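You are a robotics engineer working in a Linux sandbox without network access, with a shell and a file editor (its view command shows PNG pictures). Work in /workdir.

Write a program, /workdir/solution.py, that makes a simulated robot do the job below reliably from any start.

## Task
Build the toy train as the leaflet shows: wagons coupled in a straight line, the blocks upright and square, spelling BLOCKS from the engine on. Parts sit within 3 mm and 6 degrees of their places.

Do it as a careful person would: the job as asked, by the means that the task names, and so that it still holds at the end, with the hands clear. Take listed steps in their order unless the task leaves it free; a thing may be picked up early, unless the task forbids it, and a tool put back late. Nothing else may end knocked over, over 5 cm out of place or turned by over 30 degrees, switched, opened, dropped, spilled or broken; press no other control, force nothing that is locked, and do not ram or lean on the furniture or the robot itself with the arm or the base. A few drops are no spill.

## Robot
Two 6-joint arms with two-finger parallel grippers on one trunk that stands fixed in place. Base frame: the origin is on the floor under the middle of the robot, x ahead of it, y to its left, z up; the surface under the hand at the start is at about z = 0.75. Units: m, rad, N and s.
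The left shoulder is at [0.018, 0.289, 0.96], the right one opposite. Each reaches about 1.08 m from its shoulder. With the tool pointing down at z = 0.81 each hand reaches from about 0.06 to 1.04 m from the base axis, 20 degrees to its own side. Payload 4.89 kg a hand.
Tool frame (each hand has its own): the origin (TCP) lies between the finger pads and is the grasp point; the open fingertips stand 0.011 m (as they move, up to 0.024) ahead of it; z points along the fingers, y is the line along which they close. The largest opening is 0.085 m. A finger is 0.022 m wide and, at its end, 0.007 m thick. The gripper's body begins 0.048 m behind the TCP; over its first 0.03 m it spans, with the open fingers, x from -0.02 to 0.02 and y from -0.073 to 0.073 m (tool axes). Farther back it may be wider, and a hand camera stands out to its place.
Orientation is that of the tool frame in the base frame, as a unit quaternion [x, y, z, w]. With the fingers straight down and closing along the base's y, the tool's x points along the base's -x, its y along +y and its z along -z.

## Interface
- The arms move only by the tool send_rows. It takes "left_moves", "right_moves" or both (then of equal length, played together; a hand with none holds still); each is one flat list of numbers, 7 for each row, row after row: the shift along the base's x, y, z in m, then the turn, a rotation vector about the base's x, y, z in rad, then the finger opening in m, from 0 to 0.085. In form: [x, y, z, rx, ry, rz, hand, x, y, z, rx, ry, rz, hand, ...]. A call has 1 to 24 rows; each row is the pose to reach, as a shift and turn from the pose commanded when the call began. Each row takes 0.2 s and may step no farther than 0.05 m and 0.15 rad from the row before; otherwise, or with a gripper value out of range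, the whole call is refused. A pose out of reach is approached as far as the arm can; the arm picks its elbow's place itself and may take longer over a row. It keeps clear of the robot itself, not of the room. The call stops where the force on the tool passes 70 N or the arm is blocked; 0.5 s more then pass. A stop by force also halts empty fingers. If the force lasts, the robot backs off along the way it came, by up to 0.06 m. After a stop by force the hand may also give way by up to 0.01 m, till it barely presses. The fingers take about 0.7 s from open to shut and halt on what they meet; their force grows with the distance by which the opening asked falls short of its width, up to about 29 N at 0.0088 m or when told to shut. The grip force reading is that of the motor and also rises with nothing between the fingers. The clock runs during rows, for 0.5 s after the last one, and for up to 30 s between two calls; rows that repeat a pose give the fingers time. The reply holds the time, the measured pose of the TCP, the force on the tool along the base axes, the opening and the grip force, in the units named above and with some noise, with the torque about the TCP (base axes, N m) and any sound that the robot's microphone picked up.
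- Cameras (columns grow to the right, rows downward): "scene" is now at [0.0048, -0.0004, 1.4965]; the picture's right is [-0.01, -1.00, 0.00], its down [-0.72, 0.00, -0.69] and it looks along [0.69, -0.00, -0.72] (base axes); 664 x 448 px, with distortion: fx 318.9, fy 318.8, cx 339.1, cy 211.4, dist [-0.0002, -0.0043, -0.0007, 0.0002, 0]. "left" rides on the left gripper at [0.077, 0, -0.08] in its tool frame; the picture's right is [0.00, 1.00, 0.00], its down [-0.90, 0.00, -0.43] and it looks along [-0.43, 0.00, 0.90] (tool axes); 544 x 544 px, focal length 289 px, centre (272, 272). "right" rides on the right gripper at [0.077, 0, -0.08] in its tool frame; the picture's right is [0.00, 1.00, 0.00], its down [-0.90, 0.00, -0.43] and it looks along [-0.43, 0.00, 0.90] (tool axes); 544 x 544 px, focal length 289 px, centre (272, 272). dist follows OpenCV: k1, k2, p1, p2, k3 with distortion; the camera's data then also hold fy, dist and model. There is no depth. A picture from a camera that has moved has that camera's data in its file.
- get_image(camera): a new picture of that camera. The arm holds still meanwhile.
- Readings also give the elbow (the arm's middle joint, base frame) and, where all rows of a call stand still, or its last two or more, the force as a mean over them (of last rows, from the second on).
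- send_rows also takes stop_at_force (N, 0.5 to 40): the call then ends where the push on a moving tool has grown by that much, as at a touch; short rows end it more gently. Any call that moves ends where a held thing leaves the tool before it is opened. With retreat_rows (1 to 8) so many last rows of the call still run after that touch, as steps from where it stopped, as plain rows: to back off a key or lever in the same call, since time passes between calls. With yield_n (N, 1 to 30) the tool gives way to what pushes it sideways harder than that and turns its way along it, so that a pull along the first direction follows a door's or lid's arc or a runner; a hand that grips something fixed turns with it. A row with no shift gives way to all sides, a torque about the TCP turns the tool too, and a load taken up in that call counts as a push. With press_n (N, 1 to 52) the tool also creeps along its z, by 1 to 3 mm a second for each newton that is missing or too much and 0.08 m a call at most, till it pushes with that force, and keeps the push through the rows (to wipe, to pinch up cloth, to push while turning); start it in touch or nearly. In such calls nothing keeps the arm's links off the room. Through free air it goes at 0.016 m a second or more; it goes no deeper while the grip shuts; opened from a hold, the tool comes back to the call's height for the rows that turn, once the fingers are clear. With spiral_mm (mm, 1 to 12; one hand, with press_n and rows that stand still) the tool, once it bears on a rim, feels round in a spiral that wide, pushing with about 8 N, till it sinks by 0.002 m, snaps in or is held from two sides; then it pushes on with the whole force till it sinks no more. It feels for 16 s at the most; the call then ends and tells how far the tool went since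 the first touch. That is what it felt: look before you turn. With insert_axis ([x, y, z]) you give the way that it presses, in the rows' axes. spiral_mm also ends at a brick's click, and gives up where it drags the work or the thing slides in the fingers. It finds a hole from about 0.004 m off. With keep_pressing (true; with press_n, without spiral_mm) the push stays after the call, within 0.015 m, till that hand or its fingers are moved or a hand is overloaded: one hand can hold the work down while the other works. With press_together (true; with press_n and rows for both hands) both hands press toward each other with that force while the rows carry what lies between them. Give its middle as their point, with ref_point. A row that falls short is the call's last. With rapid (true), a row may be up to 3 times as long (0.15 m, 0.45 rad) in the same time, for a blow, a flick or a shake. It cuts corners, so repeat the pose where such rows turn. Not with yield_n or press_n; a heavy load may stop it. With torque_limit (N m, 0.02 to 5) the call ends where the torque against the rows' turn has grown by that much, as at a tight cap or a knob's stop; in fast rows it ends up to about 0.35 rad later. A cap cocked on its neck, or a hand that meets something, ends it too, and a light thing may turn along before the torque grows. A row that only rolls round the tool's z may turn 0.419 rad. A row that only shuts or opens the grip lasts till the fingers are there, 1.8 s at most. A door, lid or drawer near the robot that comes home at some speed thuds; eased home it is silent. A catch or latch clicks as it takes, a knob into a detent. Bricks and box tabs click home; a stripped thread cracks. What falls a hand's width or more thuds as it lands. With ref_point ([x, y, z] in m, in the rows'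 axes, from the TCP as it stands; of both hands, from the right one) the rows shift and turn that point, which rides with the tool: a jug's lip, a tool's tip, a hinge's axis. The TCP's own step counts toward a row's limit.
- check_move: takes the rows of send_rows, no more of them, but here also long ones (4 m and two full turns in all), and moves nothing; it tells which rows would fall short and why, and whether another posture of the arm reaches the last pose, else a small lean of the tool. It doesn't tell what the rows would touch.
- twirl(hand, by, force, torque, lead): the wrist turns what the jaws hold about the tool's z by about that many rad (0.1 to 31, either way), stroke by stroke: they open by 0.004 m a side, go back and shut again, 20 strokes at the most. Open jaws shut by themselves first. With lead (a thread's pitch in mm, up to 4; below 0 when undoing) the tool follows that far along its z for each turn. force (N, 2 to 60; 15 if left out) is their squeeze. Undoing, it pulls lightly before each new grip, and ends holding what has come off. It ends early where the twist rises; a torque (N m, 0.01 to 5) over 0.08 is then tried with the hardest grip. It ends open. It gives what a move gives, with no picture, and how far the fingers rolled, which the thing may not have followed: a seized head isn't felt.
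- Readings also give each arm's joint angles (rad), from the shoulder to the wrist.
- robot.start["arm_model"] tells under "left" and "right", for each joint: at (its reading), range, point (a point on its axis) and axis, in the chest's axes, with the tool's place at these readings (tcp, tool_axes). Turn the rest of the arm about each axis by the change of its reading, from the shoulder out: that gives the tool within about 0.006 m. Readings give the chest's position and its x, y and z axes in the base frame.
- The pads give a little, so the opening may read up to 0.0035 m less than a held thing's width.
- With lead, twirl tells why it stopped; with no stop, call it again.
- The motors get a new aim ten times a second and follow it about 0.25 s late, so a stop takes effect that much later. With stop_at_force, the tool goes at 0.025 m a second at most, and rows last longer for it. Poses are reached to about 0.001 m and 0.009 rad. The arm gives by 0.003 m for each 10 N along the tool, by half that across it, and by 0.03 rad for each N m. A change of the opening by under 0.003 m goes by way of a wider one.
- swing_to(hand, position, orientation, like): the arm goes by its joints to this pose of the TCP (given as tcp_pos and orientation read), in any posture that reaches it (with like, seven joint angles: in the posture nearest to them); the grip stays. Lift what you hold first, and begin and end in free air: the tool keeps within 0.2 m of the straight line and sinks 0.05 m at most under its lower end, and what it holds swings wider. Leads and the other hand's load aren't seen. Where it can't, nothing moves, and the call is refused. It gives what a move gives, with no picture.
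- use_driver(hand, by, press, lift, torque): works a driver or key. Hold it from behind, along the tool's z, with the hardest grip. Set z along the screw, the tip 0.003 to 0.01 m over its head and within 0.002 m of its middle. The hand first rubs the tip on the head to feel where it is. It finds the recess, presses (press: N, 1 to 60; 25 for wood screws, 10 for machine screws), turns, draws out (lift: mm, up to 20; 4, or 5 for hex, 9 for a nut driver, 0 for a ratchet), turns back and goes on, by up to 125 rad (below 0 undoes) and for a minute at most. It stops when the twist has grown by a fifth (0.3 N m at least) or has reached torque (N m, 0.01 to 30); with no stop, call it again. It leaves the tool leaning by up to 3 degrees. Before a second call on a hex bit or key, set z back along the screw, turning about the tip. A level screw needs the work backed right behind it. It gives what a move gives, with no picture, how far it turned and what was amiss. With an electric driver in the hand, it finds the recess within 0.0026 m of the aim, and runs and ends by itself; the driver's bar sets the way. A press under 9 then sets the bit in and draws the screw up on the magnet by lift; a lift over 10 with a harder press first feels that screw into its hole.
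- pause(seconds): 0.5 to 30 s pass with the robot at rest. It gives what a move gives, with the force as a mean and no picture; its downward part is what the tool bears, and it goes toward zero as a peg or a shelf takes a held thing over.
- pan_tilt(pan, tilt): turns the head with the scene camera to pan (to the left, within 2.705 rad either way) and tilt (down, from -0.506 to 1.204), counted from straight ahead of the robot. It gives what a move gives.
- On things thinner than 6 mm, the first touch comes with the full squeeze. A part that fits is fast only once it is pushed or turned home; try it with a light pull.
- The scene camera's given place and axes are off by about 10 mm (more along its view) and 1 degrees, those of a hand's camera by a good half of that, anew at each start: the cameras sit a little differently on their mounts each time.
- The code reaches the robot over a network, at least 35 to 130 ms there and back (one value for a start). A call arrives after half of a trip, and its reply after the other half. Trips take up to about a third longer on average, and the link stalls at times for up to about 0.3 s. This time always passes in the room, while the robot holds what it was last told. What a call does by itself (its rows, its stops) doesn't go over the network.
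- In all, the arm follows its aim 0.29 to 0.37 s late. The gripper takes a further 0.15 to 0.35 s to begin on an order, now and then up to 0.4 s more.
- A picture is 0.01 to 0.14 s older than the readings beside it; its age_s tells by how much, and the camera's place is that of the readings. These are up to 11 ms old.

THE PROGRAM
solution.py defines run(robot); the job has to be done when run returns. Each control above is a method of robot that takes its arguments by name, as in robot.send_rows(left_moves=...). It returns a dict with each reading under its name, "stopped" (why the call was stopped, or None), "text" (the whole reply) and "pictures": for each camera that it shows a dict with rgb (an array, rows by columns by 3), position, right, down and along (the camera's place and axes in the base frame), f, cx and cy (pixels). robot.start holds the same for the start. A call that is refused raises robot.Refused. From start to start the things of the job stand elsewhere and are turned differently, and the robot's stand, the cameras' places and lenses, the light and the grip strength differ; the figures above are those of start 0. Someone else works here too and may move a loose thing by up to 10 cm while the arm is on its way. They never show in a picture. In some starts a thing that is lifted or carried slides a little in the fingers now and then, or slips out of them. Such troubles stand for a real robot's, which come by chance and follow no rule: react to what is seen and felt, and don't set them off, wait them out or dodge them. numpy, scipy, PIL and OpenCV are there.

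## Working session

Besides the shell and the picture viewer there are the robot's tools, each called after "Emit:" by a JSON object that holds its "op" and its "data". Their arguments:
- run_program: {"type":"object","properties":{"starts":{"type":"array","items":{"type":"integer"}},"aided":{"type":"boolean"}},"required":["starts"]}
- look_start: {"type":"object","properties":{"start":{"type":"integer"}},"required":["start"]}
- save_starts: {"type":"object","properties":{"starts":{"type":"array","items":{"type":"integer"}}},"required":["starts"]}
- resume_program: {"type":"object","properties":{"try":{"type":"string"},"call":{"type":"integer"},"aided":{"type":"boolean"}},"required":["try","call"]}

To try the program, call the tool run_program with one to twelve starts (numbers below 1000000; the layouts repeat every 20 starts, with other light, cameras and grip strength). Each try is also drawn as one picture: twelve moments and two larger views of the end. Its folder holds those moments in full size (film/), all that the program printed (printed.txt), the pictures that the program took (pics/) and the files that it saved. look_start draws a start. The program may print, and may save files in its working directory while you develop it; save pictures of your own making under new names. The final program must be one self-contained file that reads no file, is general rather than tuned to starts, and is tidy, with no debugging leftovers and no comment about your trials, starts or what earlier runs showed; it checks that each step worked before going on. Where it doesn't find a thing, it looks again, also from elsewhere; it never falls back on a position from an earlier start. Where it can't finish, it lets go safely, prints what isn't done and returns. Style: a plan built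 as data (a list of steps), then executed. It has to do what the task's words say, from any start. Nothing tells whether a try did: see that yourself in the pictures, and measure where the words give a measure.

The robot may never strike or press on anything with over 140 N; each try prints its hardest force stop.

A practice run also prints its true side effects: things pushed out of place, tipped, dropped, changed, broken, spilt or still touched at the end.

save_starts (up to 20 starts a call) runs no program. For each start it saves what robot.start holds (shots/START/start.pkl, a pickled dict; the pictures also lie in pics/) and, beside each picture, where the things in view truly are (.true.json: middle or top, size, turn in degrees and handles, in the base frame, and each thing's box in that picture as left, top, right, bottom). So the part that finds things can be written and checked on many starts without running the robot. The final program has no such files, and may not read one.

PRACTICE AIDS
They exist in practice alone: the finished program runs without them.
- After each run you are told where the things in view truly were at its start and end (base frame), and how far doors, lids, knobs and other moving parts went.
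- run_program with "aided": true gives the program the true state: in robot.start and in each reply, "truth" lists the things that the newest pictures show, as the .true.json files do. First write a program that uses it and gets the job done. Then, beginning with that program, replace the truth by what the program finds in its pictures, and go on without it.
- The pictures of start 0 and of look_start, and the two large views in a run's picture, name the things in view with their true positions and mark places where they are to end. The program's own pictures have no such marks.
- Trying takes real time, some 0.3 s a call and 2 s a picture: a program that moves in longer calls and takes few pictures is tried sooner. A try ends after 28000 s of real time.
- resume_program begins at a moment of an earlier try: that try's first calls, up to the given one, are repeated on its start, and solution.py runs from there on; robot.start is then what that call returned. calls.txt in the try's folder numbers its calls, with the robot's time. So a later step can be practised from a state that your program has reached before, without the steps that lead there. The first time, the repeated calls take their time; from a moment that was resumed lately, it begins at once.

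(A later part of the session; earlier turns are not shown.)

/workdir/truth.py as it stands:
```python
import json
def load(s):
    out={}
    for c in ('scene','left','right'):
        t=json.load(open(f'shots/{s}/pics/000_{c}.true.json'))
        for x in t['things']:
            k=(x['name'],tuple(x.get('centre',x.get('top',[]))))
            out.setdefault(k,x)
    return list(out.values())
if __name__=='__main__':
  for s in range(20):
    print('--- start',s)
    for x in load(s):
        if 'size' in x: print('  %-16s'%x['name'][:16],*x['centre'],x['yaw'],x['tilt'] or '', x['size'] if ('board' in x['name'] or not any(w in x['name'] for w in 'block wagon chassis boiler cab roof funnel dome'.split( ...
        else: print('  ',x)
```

```bash
cd /workdir && cat src/c_arm.py src/d_scene.py
```

```text
# ---------------------------------------------------------------- the arms

DOWN = np.diag([-1.0, 1.0, -1.0])


class Setback(Exception):
    """Something did not go as meant; the step is tried again after a new look."""


class Arm:
    """One arm: its reach, its moves, its fingers and its camera."""
    UPPER, FORE, LINK, TOOL, OFFSET = 0.425, 0.392, 0.1, 0.242, 0.133
    ROLL_LIMIT = 2.9

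    def __init__(self, robot, name):
        self.robot, self.name, self.reply = robot, name, robot.start
        self.side = 1 if name == "left" else -1
        self.base = np.add(robot.start["chest position"], robot.start["arm_model"][name]["point"][0])
        self.opening = MAX_OPENING
        self.mount = np.eye(4)          # true camera pose in the reported one
        self.bias = np.eye(4)           # tool pose by the camera in the tool pose as read
        self.colour = None              # the board's colour in this camera
        self.held, self.grip = None, None       # the part in the fingers, its pose in the tool frame
        self.aim = self.tool
        self.home = pose((0.3, 0.42 * self.side, 1.12), DOWN)

    @property
    def reading(self):
        R = Rotation.from_quat(self.reply[self.name + "_orientation"]).as_matrix()
        return pose(self.reply[self.name + "_tcp_pos"], R)

    @property
    def tool(self):
        return self.reading @ self.bias

    @property
    def resting(self):
        return np.linalg.norm(self.aim[:3, 3] - self.home[:3, 3]) < 0.02

    @property
    def width(self):
        return self.reply[self.name + "_width"]

    def wrist(self, point, axis):
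        """The wrist's centre, the arm plane's radial and normal, and the last link's direction."""
        centre = point - self.TOOL * axis
        away = centre - self.base
        heading = np.arctan2(away[1], away[0]) + self.side * np.arcsin(
            min(1.0, self.OFFSET / np.hypot(away[0], away[1])))
        radial = np.array([np.cos(heading), np.sin(heading), 0])
        normal = np.cross(UP, radial)
        return centre, radial, normal, unit(np.cross(axis, normal))

    def roll(self, T):
        """The last joint's angle at a pose."""
        link = self.wrist(T[:3, 3], T[:3, 2])[3]
        return float(np.arctan2(link @ T[:3, 1], -link @ T[:3, 0]))

    def rolled(self, point, axis, roll):
        x = turn(axis * roll) @ -self.wrist(point, axis)[3]
        return pose(point, np.c_[x, np.cross(axis, x), axis])

    def links(self, T):
        """Balls (x, y, z, radius) along the wrist and forearm; None if the pose is out of reach."""
        centre, radial, normal, link = self.wrist(T[:3, 3], T[:3, 2])
        bend = centre - self.LINK * link
        out, rise = (bend - self.base) @ radial, bend[2] - self.base[2]
        span = np.hypot(out, rise)
        if out < 0.08 or not 0.25 < span < 0.803 or abs(self.roll(T)) > self.ROLL_LIMIT:
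            return None
        lift = np.arctan2(rise, out) + np.arccos(
            (span ** 2 + self.UPPER ** 2 - self.FORE ** 2) / (2 * span * self.UPPER))
        elbow = self.base + self.UPPER * (np.cos(lift) * radial + np.sin(lift) * UP)
        chain = np.c_[[T[:3, 3] - 0.16 * T[:3, 2], centre, bend, bend + self.side * 0.127 * normal, elbow],
                      [0.04, 0.04, 0.042, 0.042, 0.055]]
        balls = np.vstack([np.linspace(a, b, 7) for a, b in zip(chain, chain[1:])])
        other_home = self.home[:2, 3] * (1, -1)
        crowded = np.linalg.norm(np.vstack([balls[:, :2], T[:2, 3]]) - other_home, axis=1).min() < 0.22
        return None if crowded else balls

    def between(self, A, B, stride):
        """Poses from A to B in a straight line, each within one row's step of the last."""
        rolls, lean = (self.roll(A), self.roll(B)), swing(A[:3, 2], B[:3, 2])
        count = int(np.linalg.norm(B[:3, 3] - A[:3, 3]) / stride) + 1
        while True:
            poses = [self.rolled(A[:3, 3] + t * (B[:3, 3] - A[:3, 3]), turn(t * lean) @ A[:3, 2],
                                 rolls[0] + t * (rolls[1] - rolls[0]))
                     for t in np.linspace(0, 1, count + 1)]
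            most = max(np.linalg.norm(rotvec_of(Q[:3, :3] @ P[:3, :3].T)) for P, Q in zip(poses, poses[1:]))
            if most < 0.14 or count > 200:
                return poses[1:]
            count = int(count * most / 0.135) + 1

    def send(self, poses, **options):
        """Play poses as rows; returns why the robot stopped, or None."""
        for start in range(0, len(poses), 20):
            chunk = poses[start:start + 20]
            rows = [np.r_[T[:3, 3] - self.aim[:3, 3], rotvec_of(T[:3, :3] @ self.aim[:3, :3].T), self.opening]
                    for T in chunk]
            self.reply = self.robot.send_rows(**{self.name + "_moves": np.ravel(rows).tolist()}, **options)
            self.aim = self.tool if self.reply["stopped"] else chunk[-1]
            if self.reply["stopped"]:
                return self.reply["stopped"]
        return None

    def move(self, *waypoints, stride=None, **options):
        stride = stride or (0.03 if self.held else 0.045)
        legs = zip((self.aim, *waypoints), waypoints)
        return self.send([T for A, B in legs for T in (*self.between(A, B, stride), B)], **options)

    def aim_for(self, T):
        """The command that brings the tool to T, given how far it now is from its command."""
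        now = self.tool
        return pose(T[:3, 3] + self.aim[:3, 3] - now[:3, 3], self.aim[:3, :3] @ now[:3, :3].T @ T[:3, :3])

    def vantage(self, target, distance, bearing, slant):
        """A pose within reach from which the camera looks at a point, slanting towards the bearing."""
        R = turn(bearing * UP) @ turn((0, np.arccos(CAMERA[2, 2]) - slant, 0)) @ DOWN
        ideal = target - R @ (distance * CAMERA[:3, 2] + CAMERA[:3, 3])
        handy = np.array([0.45, 0.25 * self.side, ideal[2]])
        for share in np.linspace(0, 1, 17):
            T = pose(ideal + share * (handy - ideal), R)
            if self.links(T) is not None and T[0, 3] > 0.25:
                return T
        return None

    def set_fingers(self, opening):
        self.opening = float(np.clip(opening, 0, MAX_OPENING))
        return self.send([self.aim] * 2)

    def picture(self):
        picture = self.robot.get_image(camera=self.name)["pictures"][self.name]
        view = View(picture, self.name, float(np.clip(self.width, 0, MAX_OPENING)), self.mount)
        self.bias = inverse(self.reading) @ view.tool
        return view


# ---------------------------------------------------------------- what is where

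TABLE = 0.75
# The room kept free for the furniture beside the board, as (low, high) corners in its frame.
CASE = np.array([(-0.28, 0.452, -0.1), (0.45, 1.0, 0.209)])
LEAFLET = np.array([(0.214, -0.31, -0.1), (0.45, 0.25, 0.275)])
LEAFLET_LEAN = 27 * DEG
SEARCH_TWISTS = grid(np.arange(-18, 19, 3), np.arange(-18, 19, 3), [0], [0], [0], (-10, -5, 0, 5, 10))


def gap_to(points, solids):
    """The least distance from some points to some placed solids; negative inside."""
    gap, middle = 0.03, points.mean(0)
    spread = np.linalg.norm(points - middle, axis=1).max()
    for solid, T in solids:
        centre = apply(T, solid.centre)
        if np.linalg.norm(centre - middle) < spread + solid.radius + gap:
            near = points[np.square(points - centre).sum(1) < (solid.radius + max(gap, 0)) ** 2]
            if len(near):
                gap = min(gap, solid.distance((near - T[:3, 3]) @ T[:3, :3]).min())
    return gap


class Scene:
    """The poses of the board and the parts, kept up to date from pictures."""

    def __init__(self, board):
        self.board = board
        self.case = CASE.copy()
        self.poses = {}
        self.hosts = {}                 # for each part on a peg, the vehicle that carries it

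    def centre(self, name):
        return apply(self.poses[name], SHAPES[name].centre)

    def riders(self, name):
        return [rider for rider, host in self.hosts.items() if host == name]

    def put(self, name, T):
        """Note a part's pose; what rides on it goes along."""
        for rider in self.riders(name):
            self.poses[rider] = T @ inverse(self.poses[name]) @ self.poses[rider]
        self.poses[name] = T

    def forget(self, name):
        for part in (name, *self.riders(name)):
            self.poses.pop(part, None)
            self.hosts.pop(part, None)

    def around(self, name, point, reach=0.25):
        """The solids of the other parts near a point."""
        return [piece for other, T in self.poses.items()
                if other != name and np.linalg.norm(self.centre(other) - point) < reach
                for piece in placed(SHAPES[other], T)]

    def ground(self, points):
        """The height of the board or the table under each point."""
        local = apply(inverse(self.board), points)
        return self.board[2, 3] - BOARD_THICKNESS * (np.abs(local[..., :2]) > BOARD_HALF).any(-1)

    def grounded(self, shape, T):
        """A pose raised or lowered until the part touches the ground."""
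        points = apply(T, np.vstack([shape.vertices, shape.skin]))
        return shifted(T, (self.ground(points) - points[:, 2]).max() * UP)

    def levelled(self, shape, T):
        """The nearest pose in which a part lies flat on the ground."""
        ups = [R[2] for R in (np.eye(3), *shape.rests)]
        up = T[2, :3]
        if shape.symmetry == 0:
            ups = [np.r_[unit(up[:2]) * np.hypot(*u[:2]), u[2]] for u in ups]
        elif shape.symmetry > 1:
            ups = np.vstack([np.eye(3), -np.eye(3)])
        up = T[:3, :3] @ max(ups, key=lambda u: u @ up)
        return self.grounded(shape, turned_about(T, apply(T, shape.centre), turn(swing(up, UP))))

    def lies_flat(self, name):
        shape, T = SHAPES[name], self.poses[name]
        return np.abs(twist_between(shape, T, self.levelled(shape, T))).max() < 0.3

    def furniture_gap(self, points):
        """How far each point is from the case and from the leaflet, which leans back."""
        local = apply(inverse(self.board), points)
        upright = local - np.outer(local[:, 2] * np.tan(LEAFLET_LEAN), (1, 0, 0))
        return np.minimum(np.maximum(self.case[0] - local, local - self.case[1]).max(1),
                          np.maximum(LEAFLET[0] - upright, upright - LEAFLET[1]).max(1))

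    def measure_case(self, views):
        """Find where the pale foot of the clear case begins on the table."""
        ys = np.arange(BOARD_HALF[1] + 0.008, BOARD_HALF[1] + 0.08, MM)
        points = apply(self.board, grid(ys, np.linspace(-0.12, 0.12, 25), [-BOARD_THICKNESS])[:, [1, 0, 2]])
        starts = []
        for view in nearest_views(views, points.mean(0), 4):
            uv = view.project(points)
            shown = sample(view.clear, uv).reshape(len(ys), -1).all(0)
            wooden = (view.evidence("table", uv) + view.evidence("wood", uv)).reshape(len(ys), -1)
            if shown.sum() > 8 and apply(inverse(self.board), view.eye)[1] < ys[0] - 0.03:
                pale = np.median(wooden[:, shown], axis=1) < 0.5
                starts.append(ys[-1 - np.argmin(pale[::-1])] if not pale.all() else ys[0])
        if starts:
            self.case[0, 1] = np.median(starts)

    def settle(self, name, T, views):
        """Fit a part from a rough pose, both lying flat and leaning; the better one with its score."""
        shape = SHAPES[name]
        others = self.around(name, apply(T, shape.centre))
        T = fit(shape, T, views, others, LOOSE, (9, 7, 6, 5, 4, 3))
        leaning = fit(shape, T, views, others, LEANING, (3, 2, 1.5), self.grounded(shape, T))
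        flat = fit(shape, self.levelled(shape, T), views, others, STANDING, (4, 3, 2, 1.5))
        gap = abs(self.grounded(shape, leaning)[2, 3] - leaning[2, 3])
        return max([((judge(shape, flat, views, others) or 0) + 0.04, flat),
                    ((judge(shape, leaning, views, others) or 0) - min(0.15, 15 * gap), leaning)],
                   key=lambda item: item[0])

    def track(self, name, views):
        """Refit a part where it is believed to be: True, False, or None if it is not in view."""
        shape, T = SHAPES[name], self.poses[name]
        others = self.around(name, self.centre(name))
        upright = name in self.hosts or self.lies_flat(name)
        T = fit(shape, T, views, others, STILL if upright else LEANING, (6, 4, 3, 2, 1.5))
        score = judge(shape, T, views, others)
        if score is not None and score < SURE and name not in self.hosts:
            rough = best_twist(shape, T, views, others, SEARCH_TWISTS)
            again, moved = self.settle(name, rough, views)
            if again > score + 0.12:
                score, T = again, moved
        self.score = score
        if score is None:
            return None
        if score >= SEEN:
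            self.put(name, T)
        return score >= SEEN

    def overhead(self, views, near=None):
        """A map of the whole work place, or of the surroundings of a point."""
        if near is None:
            return Overhead(views, self.board, (-0.42, -0.68), (0.3, 0.52))
        middle = apply(inverse(self.board), near)[:2]
        return Overhead(views, self.board, middle - 0.24, middle + 0.24)

    def find(self, name, overhead):
        """Search the pictures for a part."""
        shape, cells = SHAPES[name], apply(overhead.frame, overhead.cells)
        taken = np.uint8(self.furniture_gap(cells) < 0.016).reshape(overhead.size)
        for solid, T in self.around(name, self.board[:3, 3], 1.0):
            body = apply(inverse(overhead.frame) @ T, solid.vertices)
            corners = ((body[:, :2] - overhead.low) / overhead.CELL).round().astype(np.int32)[:, ::-1]
            cv2.fillConvexPoly(taken, cv2.convexHull(corners.copy()), 1)
        best, tried = (SEEN, None, []), []
        for T in guesses(shape, overhead, taken > 0):
            middle = apply(T, shape.centre)
            near = [P for P in tried if np.linalg.norm(apply(P, shape.centre) - middle) < 0.03]
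            if len(near) >= 3 or any(np.abs(twist_between(shape, T, P)[3:]).max() < 25 for P in near):
                continue
            tried.append(T)
            views = nearest_views(overhead.views, middle, 5)
            T = best_twist(shape, self.grounded(shape, T), views, [], SEARCH_TWISTS)
            score, T = self.settle(name, self.grounded(shape, T), views)
            if score > best[0] and gap_to(apply(T, shape.skin), self.around(name, middle)) > -4 * MM:
                best = (score, T, views)
            if len(tried) >= 8 or best[0] > SURE and len(tried) >= 1 + shape.is_vehicle:
                break
        score, T, views = best
        if T is None:
            return False
        if shape.marking:
            T = which_way_up(shape, T, views, self.around(name, apply(T, shape.centre)))
            score, T = self.settle(name, T, views)
        if shape.symmetry == 0:
            T = T @ level(0, 0, 0, np.arctan2(T[2, 1], T[2, 0]))
        if shape.two_sided:
            T = max(shape.twins(T), key=lambda P: P[2, 2])
        self.put(name, T)
        self.score = score
        return True

    def calibrate(self, views, arms, reaches):
        """Fit the cameras' mounts, the table's height, the board and the known parts together."""
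        names = list(self.poses)
        things = [(BOARD, STANDING)] + [(SHAPES[n], STANDING if self.lies_flat(n) else LEANING) for n in names]
        hands = [arm.name for arm in arms]
        for reach in reaches:
            poses = [self.board] + [self.poses[n] for n in names]
            normal = block_diag(*[stiffness((6, 6, 6, 0.7, 0.7, 0.7))] * len(arms),
                                *[prior for _, prior in things], 1.0)
            pull = np.zeros(len(normal))
            pull[-1] = (TABLE + BOARD_THICKNESS - self.board[2, 3]) / MM
            for k, (name, (shape, _), T) in enumerate(zip([None, *names], things, poses)):
                others = self.around(name, T[:3, 3], 0.25 if name else 1.0)
                for view in views:
                    error, weight, of_part, of_camera = edge_terms(view, shape, T, others, reach)
                    slopes = np.c_[of_camera, of_part, of_part[:, 2]]
                    index = np.r_[6 * hands.index(view.hand) + np.arange(6), 6 * (len(arms) + k) + np.arange(6), -1]
                    normal[np.ix_(index, index)] += slopes.T @ (slopes * weight[:, None])
                    pull[index] += slopes.T @ (weight * error)
            change = np.linalg.solve(normal, pull)
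            twists = change[:-1].reshape(-1, 6)
            for arm, twist in zip(arms, twists):
                arm.mount = arm.mount @ pose(twist[:3] * MM, turn(twist[3:] * DEG))
            poses = [shifted(twisted(shape, T, twist), change[-1] * MM * UP)
                     for (shape, _), T, twist in zip(things, poses, twists[len(arms):])]
            self.board = level(*poses[0][:3, 3], yaw_of(poses[0]))
            self.poses.update(zip(names, poses[1:]))
            for view in views:
                view.pose = view.given @ arms[hands.index(view.hand)].mount
        for view in views:
            view.mask_hand()
```

```bash
cd /workdir && cat src/e_planner.py
```

```text
# ---------------------------------------------------------------- choosing grips and places

TRAIN_SPAN = (-0.075, 0.445)        # from the engine's middle to both ends of the train
LANE = 0.06                         # half the width that is kept clear along the train
HOVER = 0.07


@lru_cache(maxsize=None)
def grips(shape):
    """The ways to hold a shape: tool poses in its frame, widths and costs."""
    if shape.symmetry == 0:
        closings = [turn(angle * DEG * UP)[:, 1] for angle in range(0, 360, 30)]
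    else:
        closings = [sign * axis for axis in np.eye(3) for sign in (1, -1)
                    if axis[1] or not shape.is_vehicle]
    by_corners = [unit(np.array(c)) for c in itertools.product((1, -1), (1, -1), [0]) if shape.symmetry == 4]
    body = np.vstack([solid.vertices for solid in shape.solids[:1 + (shape.symmetry == 0)]])
    found = []
    for index, closing in enumerate(closings + by_corners):
        width, by_faces = np.ptp(body @ closing), index < len(closings)
        for angle, short in itertools.product((*range(0, 360, 15), 172.5, 187.5), (0, 3, 6)):
            along = turn(closing * angle * DEG) @ np.eye(3)[0 if closing[2] else 2]
            tool = pose(shape.centre + along * ((shape.reach_in - short) * MM - fingertip(width)),
                        np.c_[np.cross(closing, along), closing, along])
            hand = apply(tool, gripper(round(width / MM) + 9)[1])
            if (by_faces or along[2] < -0.9) and gap_to(hand, placed(shape, np.eye(4))) > 2 * MM:
                found.append((tool, width, 0.1 * short ** 2 + 3 * (width > 0.06) + 20 * (not by_faces)))
    return tuple(np.array(column) for column in zip(*found))


@dataclass
class Stance:
    """What it takes to have the hand round a part at one place."""
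    cost: float
    opening: float
    in_the_way: frozenset
    roll: float


@dataclass
class Transfer:
    """One pick and one put with the same grip."""
    cost: float
    arm: Arm
    hold: np.ndarray            # the tool's pose in the part's frame
    width: float
    pick: Stance
    put: Stance
    target: np.ndarray
    arrives: bool = False       # the target is the goal, not a place on the way


class Planner:
    """Finds grips, free places and clear ways in a scene."""

    def __init__(self, scene, arms):
        self.scene, self.arms = scene, arms
        self.line = None                # the engine's pose in the finished train
        self.fixed = set()              # the parts that are built in

    def gaps(self, arm, tool, opening, skip, cargo=np.zeros((0, 3))):
        """The room between an arm and everything but the parts to skip; None if out of reach."""
        scene, balls = self.scene, arm.links(tool)
        if balls is None:
            return None
        points = np.vstack([apply(tool, gripper(round(opening / MM))[1]), cargo,
                            balls[:, :3] - np.outer(balls[:, 3], UP)])
        gaps = {"ground": (points[:, 2] - scene.ground(points)).min(),
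                "furniture": min(scene.furniture_gap(points).min(),
                                 (scene.furniture_gap(balls[:, :3]) - balls[:, 3]).min())}
        low = points[points[:, 2] < scene.board[2, 3] + 0.125]
        for other in scene.poses.keys() - set(skip):
            near = low[np.square(low - scene.centre(other)).sum(1) < (SHAPES[other].radius + 0.02) ** 2]
            if len(near):
                gaps[other] = gap_to(near, placed(SHAPES[other], scene.poses[other]))
        return gaps

    def stance(self, arm, tool, width, name):
        """The best finger opening for a grip at this pose; None if there is none."""
        if arm.links(shifted(tool, 0.12 * UP)) is None:
            return None
        tips = apply(tool, grid((-0.011, 0.011), (-width / 2, width / 2), [fingertip(width)]))
        if (tips[:, 2] - self.scene.ground(tips)).min() < 1.5 * MM:
            return None
        awkward = 10 * max(0.0, -0.05 - arm.side * tool[1, 3]) + 2 * (abs(arm.roll(tool)) > 2.6)
        options = []
        for cost, margin in ((awkward, 0.018), (awkward + 2, 0.009)):
            opening = min(width + margin, MAX_OPENING)
            gaps = self.gaps(arm, tool, opening, [name])
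            if gaps is None:
                return None
            ground, furniture = gaps.pop("ground"), gaps.pop("furniture")
            touched = frozenset(other for other, gap in gaps.items() if gap < 2 * MM)
            if ground < 1.5 * MM or furniture < 5 * MM or touched & self.fixed:
                continue
            tight = [max(0.0, 0.009 - gap) / 0.003 for other, gap in gaps.items()
                     if other not in self.fixed and other not in touched]
            cost += 40 * len(touched) + np.square(tight + [max(0.0, 0.03 - furniture) / 0.007]).sum()
            options.append(Stance(cost, opening, touched, arm.roll(tool)))
            if cost < awkward + 2:
                break
        return min(options, key=lambda option: option.cost, default=None)

    def transfer(self, name, start, targets, known):
        """The cheapest transfer of a part from a pose to one of some (cost, pose) targets."""
        holds, widths, costs = grips(SHAPES[name])

        def leaning(T):
            tools = T @ holds
            tilt = np.arccos(np.clip(-tools[:, 2, 2], -1, 1)) / DEG
            return np.where((tilt < 62) & (np.abs(tools[:, 2, 1]) < 0.6), (tilt / 15) ** 2, np.inf)

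        def stance(arm, T, index):
            tool = T @ holds[index]
            key = (arm, (tool.round(4) + 0.0).tobytes())
            if key not in known:
                known[key] = self.stance(arm, tool, widths[index], name)
            return known[key]

        floor = costs + leaning(start)
        bounds = np.array([extra + floor + leaning(T) + 1.5 * np.abs((T @ holds)[:, :3, 1] @ self.line[:3, 0])
                           for extra, T in targets]).ravel()
        best = None
        for k in np.argsort(bounds):
            if bounds[k] >= (best.cost if best else np.inf):
                break
            target, index = targets[k // len(holds)][1], k % len(holds)
            for arm in self.arms:
                pick = stance(arm, start, index)
                put = pick and stance(arm, target, index)
                if put:
                    cost = (bounds[k] + pick.cost + put.cost + 0.4 * abs(put.roll - pick.roll)
                            + 0.15 * abs(pick.roll - arm.roll(arm.aim)) + 1.0 * arm.resting)
                    if best is None or cost < best.cost:
                        best = Transfer(cost, arm, holds[index], widths[index], pick, put, target)
        return best

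    def in_lane(self, points, span=TRAIN_SPAN, line=None):
        local = apply(inverse(self.line if line is None else line), points)
        return ((np.abs(local[..., 1]) < LANE) & (local[..., 0] > span[0] - 0.015)
                & (local[..., 0] < span[1] + 0.015))

    def lane_users(self, span=TRAIN_SPAN, line=None):
        """The loose parts that lie in a stretch of the train's lane."""
        return [name for name, T in self.scene.poses.items() if name not in self.fixed
                and self.in_lane(apply(T, SHAPES[name].skin), span, line).any()]

    def choose_line(self):
        """Lay the train's lane along the board, where both arms reach it and little is in the way."""
        board = self.scene.board
        lines = [board @ level(x, y, 0, -np.pi / 2)
                 for x, y in grid(np.arange(-0.15, 0.06, 0.005), np.arange(0.06, 0.27, 0.02))]

        def effort(line):
            users = set(self.lane_users(line=line)) - {"chassis"}
            return (sum(1 + SHAPES[name].is_vehicle for name in users) + 4 * abs(line[1, 3] - 0.185)
                    + 2 * abs(line[0, 3] - 0.58) + 30 * max(0.0, line[0, 3] - 0.68))
        self.line = min(lines, key=effort)

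    def free_places(self, name, near, orientations):
        """For each orientation, the best spot to set a part down outside the lane, with its cost."""
        scene, shape, cell = self.scene, SHAPES[name], 0.005
        low, size = np.array([-0.5, -0.7]), (200, 280)
        cells = apply(scene.board, grid(low[0] + cell * np.arange(size[0]), low[1] + cell * np.arange(size[1]), [0]))
        free = np.uint8(scene.furniture_gap(cells) > 0.07).reshape(size)
        for other in scene.poses.keys() - {name}:
            at = (apply(inverse(scene.board) @ scene.poses[other], SHAPES[other].skin)[:, :2] - low) / cell
            free[tuple(np.clip(at.round().astype(int), 0, np.array(size) - 1).T)] = 0
        room = cv2.distanceTransform(free, cv2.DIST_L2, 5) * cell
        spots = apply(scene.board, grid(np.arange(-0.32, 0.16, 0.015), np.arange(-0.4, 0.38, 0.015), [0]))
        spots = spots[(spots[:, 0] > 0.36) & (spots[:, 0] < 0.8)]
        places = []
        for R in orientations:
            rest = resting(shape, R)
            outline = cv2.convexHull(np.float32(apply(rest, shape.vertices)[:, :2]))[:, 0]
            outline = np.vstack([apply(rest, shape.skin[::len(shape.skin) // 40 + 1]),
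                                 np.c_[outline, np.zeros(len(outline))]])
            points = spots[:, None] + outline
            local = apply(inverse(scene.board), points)[..., :2]
            rim = (np.abs(local) - BOARD_HALF).max(2)
            gap = sample(room, (local - low)[..., ::-1] / cell).min(1)
            cost = (8 * np.linalg.norm(spots - near, axis=1) + 2 * (rim.min(1) > 0)
                    + (np.maximum(0, 0.06 - gap) / 0.015) ** 2)
            cost[(gap < 0.015) | self.in_lane(points).any(1) | ((rim.max(1) > -0.004) & (rim.min(1) < 0.025))] = np.inf
            if np.isfinite(cost.min()):
                places.append((cost.min(), scene.grounded(shape, shifted(rest, spots[np.argmin(cost)]))))
        return places

    def stages(self, name):
        """Places at which to regrip a part or to leave it for later."""
        scene, shape = self.scene, SHAPES[name]
        now = scene.levelled(shape, scene.poses[name])[:3, :3]
        sides = [(0, np.eye(3))] + [(6, now)] * int(now[2, 2] < 0.9)
        if now[2, 2] < -0.9:
            lying = shape.rests[0] if shape.symmetry == 0 else LYING
            sides += [(3, lying @ turn(k * np.pi / 2 * UP)) for k in range(4)]
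        middle = np.array([0.55, 0, scene.board[2, 3]])
        return [(cost + extra + penalty, T)
                for penalty, R in sides for extra, near in ((0, scene.centre(name)), (1, middle))
                for cost, T in self.free_places(name, near, [turn(k * np.pi / 4 * UP) @ R for k in range(8)])]

    def park(self, name):
        return self.transfer(name, self.scene.poses[name], self.stages(name), {})

    def route(self, name, goal):
        """The next transfer on a part's way to a goal, by way of regrips where need be."""
        start, known = self.scene.poses[name], {}
        onward = [(0, T) for T in SHAPES[name].twins(goal)]
        direct = self.transfer(name, start, onward, known)
        if direct:
            direct.arrives = True
            if direct.cost < 22:
                return direct
        stages = self.stages(name)
        for _ in range(3):
            moves = [(cost, T, self.transfer(name, T, onward, known)) for cost, T in stages]
            onward = [(0.3 * cost + move.cost + 8, T) for cost, T, move in moves if move]
            first = self.transfer(name, start, onward, known)
            if first or direct:
                return min(filter(None, (direct, first)), key=lambda move: move.cost)
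        return None

    def leeway(self, arm, T):
        """The gaps round an arm, with what it holds, at a pose; None if out of reach."""
        load = [arm.held, *self.scene.riders(arm.held)] if arm.held else []
        cargo = [apply(T @ arm.grip @ inverse(self.scene.poses[arm.held]) @ self.scene.poses[name],
                       SHAPES[name].skin) for name in load]
        opening = float(np.clip(arm.width if arm.held else arm.opening, 0, MAX_OPENING))
        return self.gaps(arm, T, opening, load, np.vstack([np.zeros((0, 3)), *cargo]))

    def is_clear(self, arm, T, margin):
        gaps = self.leeway(arm, T)
        return gaps is not None and min(gaps.values()) > margin

    def way(self, arm, T):
        """Waypoints that take the tool to T: up, across as low as is clear, and down."""
        def raised(P, height):
            return shifted(P, max(0.0, height - P[2, 3]) * UP)

        def pulled_in(P, share):
            return shifted(P, share * (np.array([0.45, 0.2 * arm.side, P[2, 3]]) - P[:3, 3]))

        def is_free(points, margin):
            return all(self.is_clear(arm, P, margin)
                       for A, B in zip(points, points[1:]) for P in arm.between(A, B, 0.025))

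        lowest = min(arm.aim[2, 3], T[2, 3])
        for height, share in sorted(itertools.product(np.arange(0, 0.3, 0.025), (0, 0.15, 0.5)),
                                    key=lambda item: item[0] + 0.8 * item[1]):
            start, end = raised(arm.aim, lowest + height), raised(T, lowest + height)
            across = [pulled_in(start, share), pulled_in(end, share)]
            if is_free(across, 0.014) and is_free([start, across[0]], 0.003) and is_free([across[1], end, T], 0.003):
                points = [arm.aim, start, *across, end, T]
                return [B for A, B in zip(points, points[1:]) if not np.allclose(A, B, atol=1e-5)] or [T]
        raise Setback(f"the {arm.name} arm has no clear way")
```

```bash
cd /workdir && cat src/f_builder.py dev/x_log.py
```

```text
# ---------------------------------------------------------------- the plan

@dataclass(frozen=True)
class Step:
    """Put a part at its place on, or behind, a vehicle."""
    part: str
    host: str = ""
    x: float = 0                # its place along the host, mm
    z: float = 0                # the height of its underside there, mm
    entry: float = 0            # how far it goes down over its peg or pin, mm


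PLAN = [
    Step("chassis"),
    Step("boiler", "chassis", x=-31, z=28, entry=52),
    Step("cab", "chassis", x=40, z=28, entry=56),
    Step("funnel", "chassis", x=-48, z=62, entry=18),
    Step("dome", "chassis", x=-14, z=62, entry=11),
    Step("roof", "chassis", x=40, z=74, entry=10),
    Step("wagon 1", "chassis", x=173, entry=16),
    Step("wagon 2", "wagon 1", x=173, entry=16),
    Step("block B", "wagon 1", x=-47, z=28, entry=28),
    Step("block L", "wagon 1", x=0, z=28, entry=28),
    Step("block O", "wagon 1", x=47, z=28, entry=28),
    Step("block C", "wagon 2", x=-47, z=28, entry=28),
    Step("block K", "wagon 2", x=0, z=28, entry=28),
    Step("block S", "wagon 2", x=47, z=28, entry=28),
]
# Each hand's pictures of the work place: the point looked at (board frame, y towards the hand's
# side), and the bearing and slant of the look in degrees.
SURVEY = [(0.0, 0.24, 0, 15), (0.03, 0.02, -20, 42), (0.0, 0.28, 80, 32),
          (0.0, 0.04, -80, 34), (-0.08, 0.25, -140, 14), (0.08, 0.22, 25, 40)]
TOUCH = 6                       # N
TRIES = 20                      # transfers and setbacks for one step


# ---------------------------------------------------------------- carrying it out

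class Builder:
    """Carries out steps: looks, picks, puts, checks, and recovers from setbacks."""

    def __init__(self, robot):
        self.robot = robot
        self.arms = [Arm(robot, "left"), Arm(robot, "right")]
        self.scene = self.planner = None
        self.focus = None               # where the last thing was done

    # ------------------------------------------------------------ moving and looking

    def travel(self, arm, T):
        """Bring a tool to a pose through free air, with the other arm out of the way."""
        for other in self.arms:
            if other is not arm and not other.resting:
                self.go(other, *self.planner.way(other, other.home))
        self.go(arm, *self.planner.way(arm, T))

    def go(self, arm, *waypoints):
        stopped = arm.move(*waypoints)
        if stopped:
            raise Setback(f"the {arm.name} arm was stopped: {stopped}")

    def look(self, arm):
        view = arm.picture()
        colour = view.board_colour(self.scene.board)
        if colour is not None:
            arm.colour = colour
        view.classify(arm.colour)
        if arm.held:
            self.measure_grip(arm, view)
            view.mask_hand(placed(SHAPES[arm.held], view.tool @ arm.grip))
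        return view

    def measure_grip(self, arm, view):
        """See how the held part lies in the fingers now."""
        shape, axes = SHAPES[arm.held], view.tool[:3, :3]
        prior = stiffness((4, 0.4, 4, 0.6, 5, 0.6), axes)
        expected = view.tool @ arm.grip
        T = fit(shape, expected, [view], [], prior, (8, 6, 4, 3, 2, 2))
        score = judge(shape, T, [view], []) or 0
        if score < SURE:
            slides = grid(np.arange(-14, 15, 2), [0], np.arange(-8, 21, 2), [0], np.arange(-36, 37, 6), [0])
            rough = best_twist(shape, expected, [view], [], slides @ np.kron(np.eye(2), axes.T))
            slid = fit(shape, rough, [view], [], prior, (8, 6, 4, 3, 2, 2))
            again = judge(shape, slid, [view], []) or 0
            if again > score + 0.05:
                score, T = again, slid
        self.grip_score = score
        if score < 0.3:
            raise Setback(f"the {arm.held} is not seen in the fingers")
        arm.grip = inverse(view.tool) @ T
        self.scene.put(arm.held, T)

    def look_from(self, arm, target, distance, bearing, slant):
        """A picture of a point, from farther off where there is no room; none if out of reach."""
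        arm.opening = MAX_OPENING
        for farther in np.arange(0, 0.25, 0.03):
            T = arm.vantage(target, distance + farther, bearing * DEG * arm.side, slant * DEG)
            if T is not None and self.planner.is_clear(arm, T, 0.04):
                self.travel(arm, T)
                return [self.look(arm)]
        return []

    def survey(self, offset=(0, 0)):
        board = self.scene.board
        return [view for arm in self.arms for x, y, bearing, slant in SURVEY
                for view in self.look_from(arm, apply(board, (x + offset[0], (y + offset[1]) * arm.side, 0)),
                                           0.42, bearing, slant)]

    def look_around(self, point):
        """A few close pictures of one place."""
        arm = self.arm_for(point)
        return [view for bearing, slant in ((0, 20), (60, 35), (-50, 30))
                for view in self.look_from(arm, point, 0.3, bearing, slant)]

    def arm_for(self, point):
        return max(self.arms, key=lambda arm: arm.side * point[1] + 0.2 * (not arm.resting))

    def take_stock(self, views, near=None):
        """Check the known parts against pictures, and search these for the missing ones."""
        scene = self.scene
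        for name in SHAPES:
            if name in scene.poses:
                shown = nearest_views(views, scene.centre(name), 4)
                if shown and scene.track(name, shown) is False:
                    scene.forget(name)
        overhead = scene.overhead(views, near)
        for name in SHAPES:
            if name not in scene.poses:
                scene.find(name, overhead)

    def begin(self):
        """Find the board, calibrate the hand cameras on it, find the parts and choose the line."""
        views = [View(picture, None if camera == "scene" else camera)
                 for camera, picture in self.robot.start["pictures"].items()]
        board = locate_board(views, TABLE + BOARD_THICKNESS)
        for pan, tilt in ((0, 0.9), (0.4, 0.7), (-0.4, 0.7)):
            if board is None:
                self.robot.pan_tilt(pan=pan, tilt=tilt)
                views.append(View(self.robot.get_image(camera="scene")["pictures"]["scene"]))
                board = locate_board(views[-1:], TABLE + BOARD_THICKNESS)
        if board is None:
            raise Setback("the work board is not in sight")
        self.scene, self.focus = Scene(board), board[:3, 3]
        self.planner = Planner(self.scene, self.arms)
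        views = self.survey()
        self.scene.calibrate(views, self.arms, (24, 20, 14, 10, 6, 4, 3, 2))
        self.scene.measure_case(views)
        self.take_stock(views)
        self.scene.calibrate(views, self.arms, (3, 2, 1.5))
        self.planner.choose_line()

    def search(self, names):
        """Look again, and from other places, until the named parts are known."""
        for offset in ((0, 0), (-0.14, 0.08), (0.06, -0.1)):
            if all(name in self.scene.poses for name in names):
                return
            self.take_stock(self.survey(offset))
        missing = [name for name in names if name not in self.scene.poses]
        if missing:
            raise LookupError("not found: " + ", ".join(missing))

    # ------------------------------------------------------------ picking and putting

    def pick(self, name, move):
        arm, scene, shape = move.arm, self.scene, SHAPES[name]
        planned = scene.poses[name]
        self.focus = scene.centre(name)
        arm.opening = move.pick.opening
        self.travel(arm, shifted(planned @ move.hold, HOVER * UP))
        if not scene.track(name, [self.look(arm)]):
            scene.forget(name)
            raise Setback(f"the {name} is not where it was")
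        found = shape.nearest_twin(scene.poses[name], planned)
        if np.abs(twist_between(shape, planned, found)).max() > 5:
            raise Setback(f"the {name} has moved")
        tool = found @ move.hold
        if arm.move(arm.aim_for(shifted(tool, (HOVER - 0.015) * UP)), arm.aim_for(tool),
                    stride=0.01, stop_at_force=TOUCH):
            raise Setback(f"the hand met something on its way down to the {name}")
        arm.set_fingers(move.width - 0.014)
        if abs(arm.width - move.width + 0.0015) > 0.005:
            raise Setback(f"the fingers did not close on the {name}")
        arm.held, arm.grip = name, inverse(move.hold)
        scene.hosts.pop(name, None)
        self.look(arm)
        self.go(arm, shifted(arm.aim, HOVER * UP))

    def put(self, move, step=None):
        """Set the held part down at the transfer's target, or at its place in the train."""
        arm, scene = move.arm, self.scene
        name, shape = arm.held, SHAPES[arm.held]
        entry, host = (step.entry * MM, step.host) if step else (0, "")

        def goal():
            T = shape.nearest_twin(self.goal(step), move.target) if host else move.target
            return shape.nearest_twin(T, T @ move.hold @ arm.grip) if shape.symmetry == 0 else T

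        def tool_at(height):
            return shifted(goal() @ inverse(arm.grip), height * UP)

        self.travel(arm, tool_at(entry + 0.04))
        self.focus = goal()[:3, 3]
        views = [self.look(arm)]
        if host and scene.track(host, views) is False:
            raise Setback(f"the {host} is not where it was")
        for _ in range(5):
            self.go(arm, arm.aim_for(tool_at(entry + 0.007)))
            self.look(arm)
            error = twist_between(shape, scene.poses[name], shape.nearest_twin(goal(), scene.poses[name]))
            self.error = error
            if np.hypot(*error[:2]) < 1.5 and np.abs(error[3:]).max() < 1.5 or not host:
                arm.move(arm.aim_for(tool_at(entry + 0.002)), arm.aim_for(tool_at(-0.003)),
                         stride=0.005, stop_at_force=TOUCH)
                self.check_hold(arm)
                self.left = (arm.tool @ arm.grip)[2, 3] - goal()[2, 3]
                if self.left < 0.0025:
                    break
            self.go(arm, arm.aim_for(tool_at(entry + 0.018)))
        else:
            raise Setback(f"the {name} does not go down to its place")
        scene.put(name, goal())
        self.release(arm, move.put.opening)
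        if host and not shape.is_vehicle:
            scene.hosts[name] = host
        views = [self.look(arm)]
        if host:
            scene.track(host, views)
        if not scene.track(name, views):
            scene.forget(name)
            raise Setback(f"the {name} did not stay where it was put")

    def check_hold(self, arm):
        if arm.held and arm.width < arm.opening + 0.003:
            raise Setback(f"the {arm.held} slipped out of the fingers")

    def release(self, arm, opening):
        arm.set_fingers(opening)
        arm.held = None
        self.go(arm, shifted(arm.aim, HOVER * UP))

    def recover(self):
        """After a setback: get the hands free and clear, and see how things now lie."""
        scene = self.scene
        for arm in self.arms:
            if arm.held and arm.width < arm.opening + 0.003:
                scene.forget(arm.held)
                arm.held, self.focus = None, np.r_[arm.tool[:2, 3], scene.board[2, 3]]
            if not arm.held and arm.width < arm.opening + 0.02 and arm.opening < MAX_OPENING:
                arm.set_fingers(arm.width + 0.016)
            if arm.tool[2, 3] < scene.board[2, 3] + 0.15:
                arm.move(shifted(arm.aim, (scene.board[2, 3] + 0.15 - arm.tool[2, 3]) * UP))
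            if arm.held:
                self.set_aside(arm)
        self.take_stock(self.look_around(self.focus), self.focus)

    def set_aside(self, arm):
        """Put the held part down at a free place, as it lies in the fingers."""
        name, scene, planner = arm.held, self.scene, self.planner
        scene.put(name, arm.tool @ arm.grip)
        hold, options = inverse(arm.grip), []
        for cost, T in planner.stages(name):
            stance = planner.stance(arm, shifted(T @ hold, 0.003 * UP), arm.width, name)
            if stance:
                options.append((cost + stance.cost + abs(stance.roll - arm.roll(arm.aim)), T, stance))
        _, T, stance = min(options, key=lambda option: option[0])
        self.travel(arm, shifted(T @ hold, 0.04 * UP))
        arm.move(arm.aim_for(shifted(T @ hold, -0.01 * UP)), stride=0.004, stop_at_force=TOUCH)
        scene.put(name, T)
        self.release(arm, stance.opening)

    # ------------------------------------------------------------ steps

    def goal(self, step):
        """Where a step's part belongs, given where its host stands."""
        if not step.host:
            return self.planner.line
        host = self.scene.poses[step.host]
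        if not SHAPES[step.part].is_vehicle:
            return host @ level(step.x * MM, 0, step.z * MM)
        pin = apply(host, PIN * (1, 1, 0))
        return level(*pin, yaw_of(self.scene.poses["chassis"])) @ level(*-RING[:2], 0)

    def is_done(self, step):
        poses = self.scene.poses
        if step.part not in poses or (step.host and step.host not in poses):
            return False
        shape, T = SHAPES[step.part], poses[step.part]
        error = twist_between(shape, shape.nearest_twin(self.goal(step), T), T)
        shift, angle = (2.0, 3.0) if step.host else (12.0, 4.0)
        return np.linalg.norm(error[:3]) < shift and np.linalg.norm(error[3:]) < angle

    def advance(self, step):
        """Make one transfer that brings a step nearer to done."""
        name, planner = step.part, self.planner
        self.search([name, step.host] if step.host else [name])
        goal, move = self.goal(step), None
        in_the_way = []
        if SHAPES[name].is_vehicle:
            along = apply(inverse(planner.line) @ goal, SHAPES[name].vertices)[:, 0]
            in_the_way = [n for n in planner.lane_users((along.min(), along.max())) if n != name]
        if not in_the_way:
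            move = planner.route(name, goal)
        for _ in range(4):
            if move:
                in_the_way = sorted(move.pick.in_the_way | move.put.in_the_way)
            if not in_the_way:
                break
            moves = [(other, planner.park(other)) for other in in_the_way]
            name, move = min(moves, key=lambda item: item[1].cost if item[1] else np.inf)
            in_the_way = []
        if move is None:
            raise Setback(f"there is no way to take the {name}")
        self.pick(name, move)
        self.put(move, step if move.arrives else None)

    def open_steps(self, plan):
        """The steps that are not done; what is built before the first of them is to be left alone."""
        undone = [step for step in plan if not self.is_done(step)]
        built = plan[:plan.index(undone[0])] if undone else plan
        self.planner.fixed = {step.part for step in plan if step in built
                              or (step not in undone and SHAPES[step.part].is_vehicle)}
        if built:
            self.planner.line = self.scene.poses[plan[0].part]
        return undone

    def inspect(self):
        """Look the whole train over."""
        points = [apply(self.planner.line, (x, 0, 0.03)) for x in (0.0, 0.173, 0.346)]
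        points.sort(key=lambda point: self.arm_for(point).resting)
        self.take_stock([view for point in points for bearing in (-25, 40)
                         for view in self.look_from(self.arm_for(point), point, 0.25, bearing, 30)])

    def carry_out(self, plan):
        """Work at the first open step until a last look finds none; returns those left open."""
        tries, upset, inspected = Counter(), False, False
        while True:
            undone = self.open_steps(plan)
            task = undone[0].part if undone else "last look"
            if (inspected and not undone) or tries[task] >= TRIES:
                return undone
            tries[task] += 1
            try:
                if upset:
                    self.recover()
                elif undone:
                    self.advance(undone[0])
                else:
                    self.inspect()
                upset, inspected = False, not (upset or undone)
            except (Setback, self.robot.Refused) as setback:
                print(f"{task}: {setback}")
                upset, inspected = True, False

    def withdraw(self):
        for arm in self.arms:
            if not arm.resting:
                self.go(arm, *self.planner.way(arm, arm.home))


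def run(robot):
    builder = Builder(robot)
    builder.begin()
    undone = builder.carry_out(PLAN)
    builder.withdraw()
    print("Not done: " + ", ".join(step.part for step in undone) if undone else "The train is built.")


import pickle, time, traceback
np.set_printoptions(suppress=True, linewidth=200)
LOGF = open('log.txt', 'w'); PICS = []; STATE = {'calls': 0}
def log(*a): print(*a, file=LOGF, flush=True)
def wrap(cls, name, before=None, after=None):
    f = getattr(cls, name)
    def g(self, *a, **k):
        c = before(self, *a, **k) if before else None
        r = f(self, *a, **k)
        if after: after(self, r, c, *a, **k)
        return r
    setattr(cls, name, g)
def _send(s, r, c, poses, **o):
    F = np.array(s.reply[s.name + '_contact_force'])
    if r or o or abs(F).max() > 3: log('   send', s.name, o, 't=%.0f' % s.reply['time'], 'z %.4f' % s.tool[2, 3], 'F', F, 'w', s.width, (r or '')[:110])
wrap(Arm, 'send', after=_send)
wrap(Arm, 'set_fingers', after=lambda s, r, c, o: log('   fingers %.4f -> %.4f F' % (o, s.width), s.reply[s.name + '_grasp_force'], s.reply[s.name + '_contact_force']))
wrap(Scene, 'track', lambda s, n, v: s.poses[n], lambda s, r, c, n, v: log('   track', n, r, s.score and round(s.score, 2), twist_between(SHAPES[n], c, s.poses[n]).round(1), len(v)))
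wrap(Scene, 'find', None, lambda s, r, c, n, o: log('   find', n, r, r and (round(s.score, 2), s.centre(n).round(4), round(yaw_of(s.poses[n]) / DEG, 1), s.poses[n][2, :3].round(2))))
def _grip(s, r, c, arm, view):
    log('   grip', arm.held, round(s.grip_score, 2), twist_between(SHAPES[arm.held], c, arm.grip).round(1), 'w', arm.width)
wrap(Builder, 'measure_grip', lambda s, arm, view: arm.grip, _grip)
def _look(s, v, c, arm):
    PICS.append(dict(image=np.uint8(v.image), given=v.given, pose=v.pose, hand=v.hand, width=arm.width, held=arm.held, grip=arm.grip, poses=dict(s.scene.poses), board=s.scene.board, hosts=dict(s.scene.hosts), colour=arm.colour))
    log('  look %d' % (len(PICS) - 1), arm.name, 't=%.0f' % arm.reply['time'], 'aim-tool', ((arm.aim - arm.tool)[:3, 3] / MM).round(1), 'prev err', getattr(s, 'error', np.zeros(0)).round(1))
    s.error = np.zeros(0)
    p = PICS[-1]; p['image'] = cv2.imencode('.png', p['image'])[1]
    pickle.dump(p, open('looks.pkl', 'ab'))
wrap(Builder, 'look', after=_look)
def _pick(s, n, m):
    log('PICK', n, m.arm.name, 'cost %.1f' % m.cost, 'arrives' if m.arrives else 'STAGE %s' % m.target[:3, 3].round(3), 'tilts %.0f %.0f' % (angle_between((s.scene.poses[n] @ m.hold)[:3, 2], -UP) / DEG, angle_between((m.target @ m.hold)[:3, 2], -UP) / DEG), 'at', s.scene.centre(n).round(4))
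wrap(Builder, 'pick', _pick)
wrap(Builder, 'put', lambda s, m, st=None: log(' PUT'))
wrap(Builder, 'release', lambda s, a, o: log('   release; left %.1f' % (getattr(s, 'left', 0) / MM), 'err', getattr(s, 'error', np.zeros(0)).round(1)))
wrap(Builder, 'recover', lambda s: log('RECOVER', traceback.format_exc().strip().splitlines()[-1]))
_run = run
def run(robot):
    t = time.process_time()
    try: _run(robot)
    finally: log('cpu', time.process_time() - t)
```

```bash
cd /workdir && sed -n 78,180p src/b_vision.py; cat dev/lib.py dev/show.py
```

```text
        self.focal = picture["f"]
        self.centre = np.array([picture["cx"], picture["cy"]]) - 0.5
        u, _, v = np.linalg.svd(np.c_[picture["right"], picture["down"], picture["along"]])
        self.given = pose(picture["position"], u @ v)
        self.pose = self.given @ mount
        self.tool = self.given @ inverse(CAMERA)
        self.fingers = gripper(round(opening / MM))[0] if hand else []
        self.paints, self.clear = {}, None
        self.mask_hand()

    @property
    def eye(self):
        return self.pose[:3, 3]

    def local(self, points):
        return (points - self.eye) @ self.pose[:3, :3]

    def project(self, points):
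        local = self.local(points)
        return local[..., :2] / np.maximum(local[..., 2:], 1e-3) * self.focal + self.centre

    def rays(self, uv):
        return np.c_[(uv - self.centre) / self.focal, np.ones(len(uv))] @ self.pose[:3, :3].T

    def mask_hand(self, cargo=()):
        """Mark the pixels that the hand, and the solids that it holds, leave free."""
        self.clear = np.zeros(self.image.shape[:2], np.uint8)
        self.clear[4:-4, 4:-4] = 1
        for solid, T in [(finger, self.tool) for finger in self.fingers] + list(cargo):
            points = apply(T, solid.vertices)
            points = points[self.local(points)[:, 2] > 0.005]
            if len(points) > 2:
                hull = cv2.convexHull(self.project(points).round().astype(np.int32))
                cv2.fillConvexPoly(self.clear, hull, 0)
                cv2.polylines(self.clear, [hull], True, 0, 5)

    def board_colour(self, board):
        """The colour of the well-lit board in this picture; None if too little of it shows."""
        points = apply(board, grid(np.linspace(-0.17, 0.17, 60), np.linspace(-0.41, 0.41, 140), [0]))
        uv = self.project(points)
        pixels = sample(self.image, uv[sample(self.clear, uv) > 0])
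        logs = np.log(pixels + 10)
        pixels = pixels[(np.abs(logs[:, 2] - logs[:, 0] - 0.3) < 0.25)
                        & (np.abs(logs[:, 1] - logs[:, 0] - 0.15) < 0.15)]
        if len(pixels) < 80:
            return None
        return np.median(pixels[pixels.sum(1) >= np.median(pixels.sum(1))], axis=0)

    def classify(self, reference):
        smooth = cv2.GaussianBlur(self.image, (0, 0), 0.7)
        self.paints = paint_evidence(colour_features(smooth, reference))

    def evidence(self, paint, uv):
        return sample(self.paints[paint], uv) / 255


# ---------------------------------------------------------------- fitting shapes to pictures

def placed(shape, T):
    return [(solid, T) for solid in shape.solids]


def cast(origin, directions, solids):
    """For each ray, the index of the first solid that it meets (or -1) and how far that is."""
    depth, first = np.full(len(directions), np.inf), np.full(len(directions), -1)
    units = unit(directions)
    for index, (solid, T) in enumerate(solids):
        offset = apply(T, solid.centre) - origin
        near = np.flatnonzero(offset @ offset - (units @ offset) ** 2 < solid.radius ** 2)
        if len(near) == 0:
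            continue
        normals = solid.planes[:, :3] @ T[:3, :3].T
        slope = directions[near] @ normals.T + 1e-12
        t = -(normals @ (origin - T[:3, 3]) + solid.planes[:, 3]) / slope
        enter, leave = np.where(slope < 0, t, 0).max(1), np.where(slope > 0, t, np.inf).min(1)
        hit = (enter < leave) & (enter < depth[near])
        depth[near[hit]], first[near[hit]] = enter[hit], index
    return first, depth


def silhouette(view, solid, T, spacing):
    """Points of a solid (own frame) along its outline in the picture, with outward normals."""
    world = apply(T, solid.vertices)
    depth = view.local(world)[:, 2]
    if depth.min() < 0.02:
        return np.zeros((0, 3)), np.zeros((0, 2))
    uv = view.project(world)
    hull = cv2.convexHull(uv.astype(np.float32), returnPoints=False)[:, 0]
    a, b = hull, np.roll(hull, -1)
    sides = uv[b] - uv[a]
    lengths = np.linalg.norm(sides, axis=1) + 1e-9
    ends = np.cumsum(lengths)
    count = int(np.clip(ends[-1] / spacing, 10, 200))
    along = (np.arange(count) + 0.5) * ends[-1] / count
    k = np.searchsorted(ends, along)
    t = 1 - (ends[k] - along) / lengths[k]
    t = (t * depth[a[k]] / (t * depth[a[k]] + (1 - t) * depth[b[k]]))[:, None]
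    points = solid.vertices[a[k]] * (1 - t) + solid.vertices[b[k]] * t
    return points, np.c_[sides[k, 1], -sides[k, 0]] / lengths[k, None]


def board_outline(view, T):
    """Like silhouette, for the edge of the board's blue field, which may pass behind the camera."""
import os,sys,pickle,time,glob
os.chdir('/workdir'); sys.path.insert(0,'/workdir')
for _f in sorted(glob.glob('src/*.py')): exec(compile(open(_f).read(),_f,'exec'))
import truth
PAL={'board':(40,40,90),'table':(90,60,30),'wood':(240,210,150),'white':(255,255,255),'black':(0,0,0),'grey':(128,128,128),'red':(255,0,0),'pink':(255,140,200),'orange':(255,130,0),'yellow':(255,255,0),'green':(0,200,0),'blue':(0,120,255),'purple':(160,0,255)}
def paintmap(v):
    ks=list(v.paints); a=np.argmax([v.paints[k] for k in ks],0); return np.uint8([PAL[k] for k in ks])[a]
def save(name,ims,cols=4,z=1):
    ims=[np.uint8(i) for i in ims]; h=max(i.shape[0] for i in ims); w=max(i.shape[1] for i in ims)
    ims=[np.pad(i,((0,h-i.shape[0]),(0,w-i.shape[1]),(0,0))) for i in ims]
    while len(ims)%cols: ims.append(ims[0]*0)
    m=np.vstack([np.hstack(ims[i:i+cols]) for i in range(0,len(ims),cols)])
    cv2.imwrite('pics/'+name+'.png',cv2.resize(m[...,::-1],None,fx=z,fy=z,interpolation=cv2.INTER_AREA))
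class FakeArm:
    def __init__(s,n): s.name=n; s.mount=np.eye(4)
KEY={'pink':'block B','orange':'block L','yellow':'block O','green':'block C','blue':'block K','purple':'block S'}
def keyof(n):
    if 'peg block' in n: return KEY[n.split()[0]]
    for k in ('chassis','wagon','boiler','cab','roof','funnel','dome'):
        if k in n: return k
def compare(sc,things):
    out=[]
    for x in things:
        k=keyof(x['name']) if 'size' in x else None
        if not k: continue
        ns=[n for n in sc.poses if n.startswith(k)]
        if not ns: out.append(k+' MISSING'); continue
        def mid(n):
            v=SHAPES[n].vertices; return apply(sc.poses[n],(v.min(0)+v.max(0))/2)
        n=min(ns,key=lambda n:np.linalg.norm(mid(n)-x['centre'])); T=sc.poses[n]; sym=SHAPES[n].symmetry
        d=(mid(n)-x['centre'])/MM; tilt=angle_between(T[:3,2],UP)/DEG
        dy=wrapped(yaw_of(T)/DEG-x['yaw'],360/sym) if sym and tilt<45 else 0
        bad=np.linalg.norm(d)>1.8 or abs(dy)>2 or abs(tilt-x['tilt'])>2
        out.append(('!! ' if bad else '')+'%s %s y%.1f t%.0f/%d'%(n,d.round(1),dy,tilt,x['tilt']))
    return out
def draw(v,items,z=1):
    im=cv2.resize(np.uint8(v.image),None,fx=z,fy=z,interpolation=cv2.INTER_CUBIC)
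    for i,(sh,T) in enumerate(items):
        oth=[p for j,(s2,T2) in enumerate(items) if j!=i and s2 is not BOARD for p in placed(s2,T2)]
        P,n,_=contour(v,sh,T,oth)
        for p in v.project(apply(T,P)): cv2.circle(im,tuple(np.round(p*z+(z-1)/2).astype(int)),0 if z<2 else 1,(0,255,0),-1)
    return im
def looks(run):
    out=[]
    with open(f'runs/{run}/looks.pkl','rb') as f:
        while True:
            try: out.append(pickle.load(f))
            except EOFError: return out
def toview(p):
    g=p['given']; v=View(dict(rgb=cv2.imdecode(p['image'],1),f=289.0,cx=272,cy=272,position=g[:3,3],right=g[:3,0],down=g[:3,1],along=g[:3,2]),p['hand'],float(np.clip(p['width'],0,.085)),inverse(g)@p['pose'])
    v.classify(p['colour']); return v
exec(open('/workdir/dev/lib.py').read())
# show.py run i j k ... [z=1] [crop=u0,v0,u1,v1]
opt=dict(a.split('=') for a in sys.argv[2:] if '=' in a); L=looks(sys.argv[1]); z=int(opt.get('z',1)); c=[int(x)*z for x in opt.get('crop','0,0,544,470').split(',')]
ims=[]
for i in [int(a) for a in sys.argv[2:] if '=' not in a]:
    p=L[i]; v=toview(p); im=draw(v,[(SHAPES[n],T) for n,T in p['poses'].items() if 'raw' not in opt],z)
    if 'paint' in opt: im=cv2.resize(paintmap(v)*v.clear[...,None],None,fx=z,fy=z,interpolation=0)
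    im=im[c[1]:c[3],c[0]:c[2]].copy(); cv2.putText(im,str(i),(5,20),0,.7,(255,255,0),2); ims.append(im)
save('m',ims,int(opt.get('cols',min(3,len(ims)))))
```

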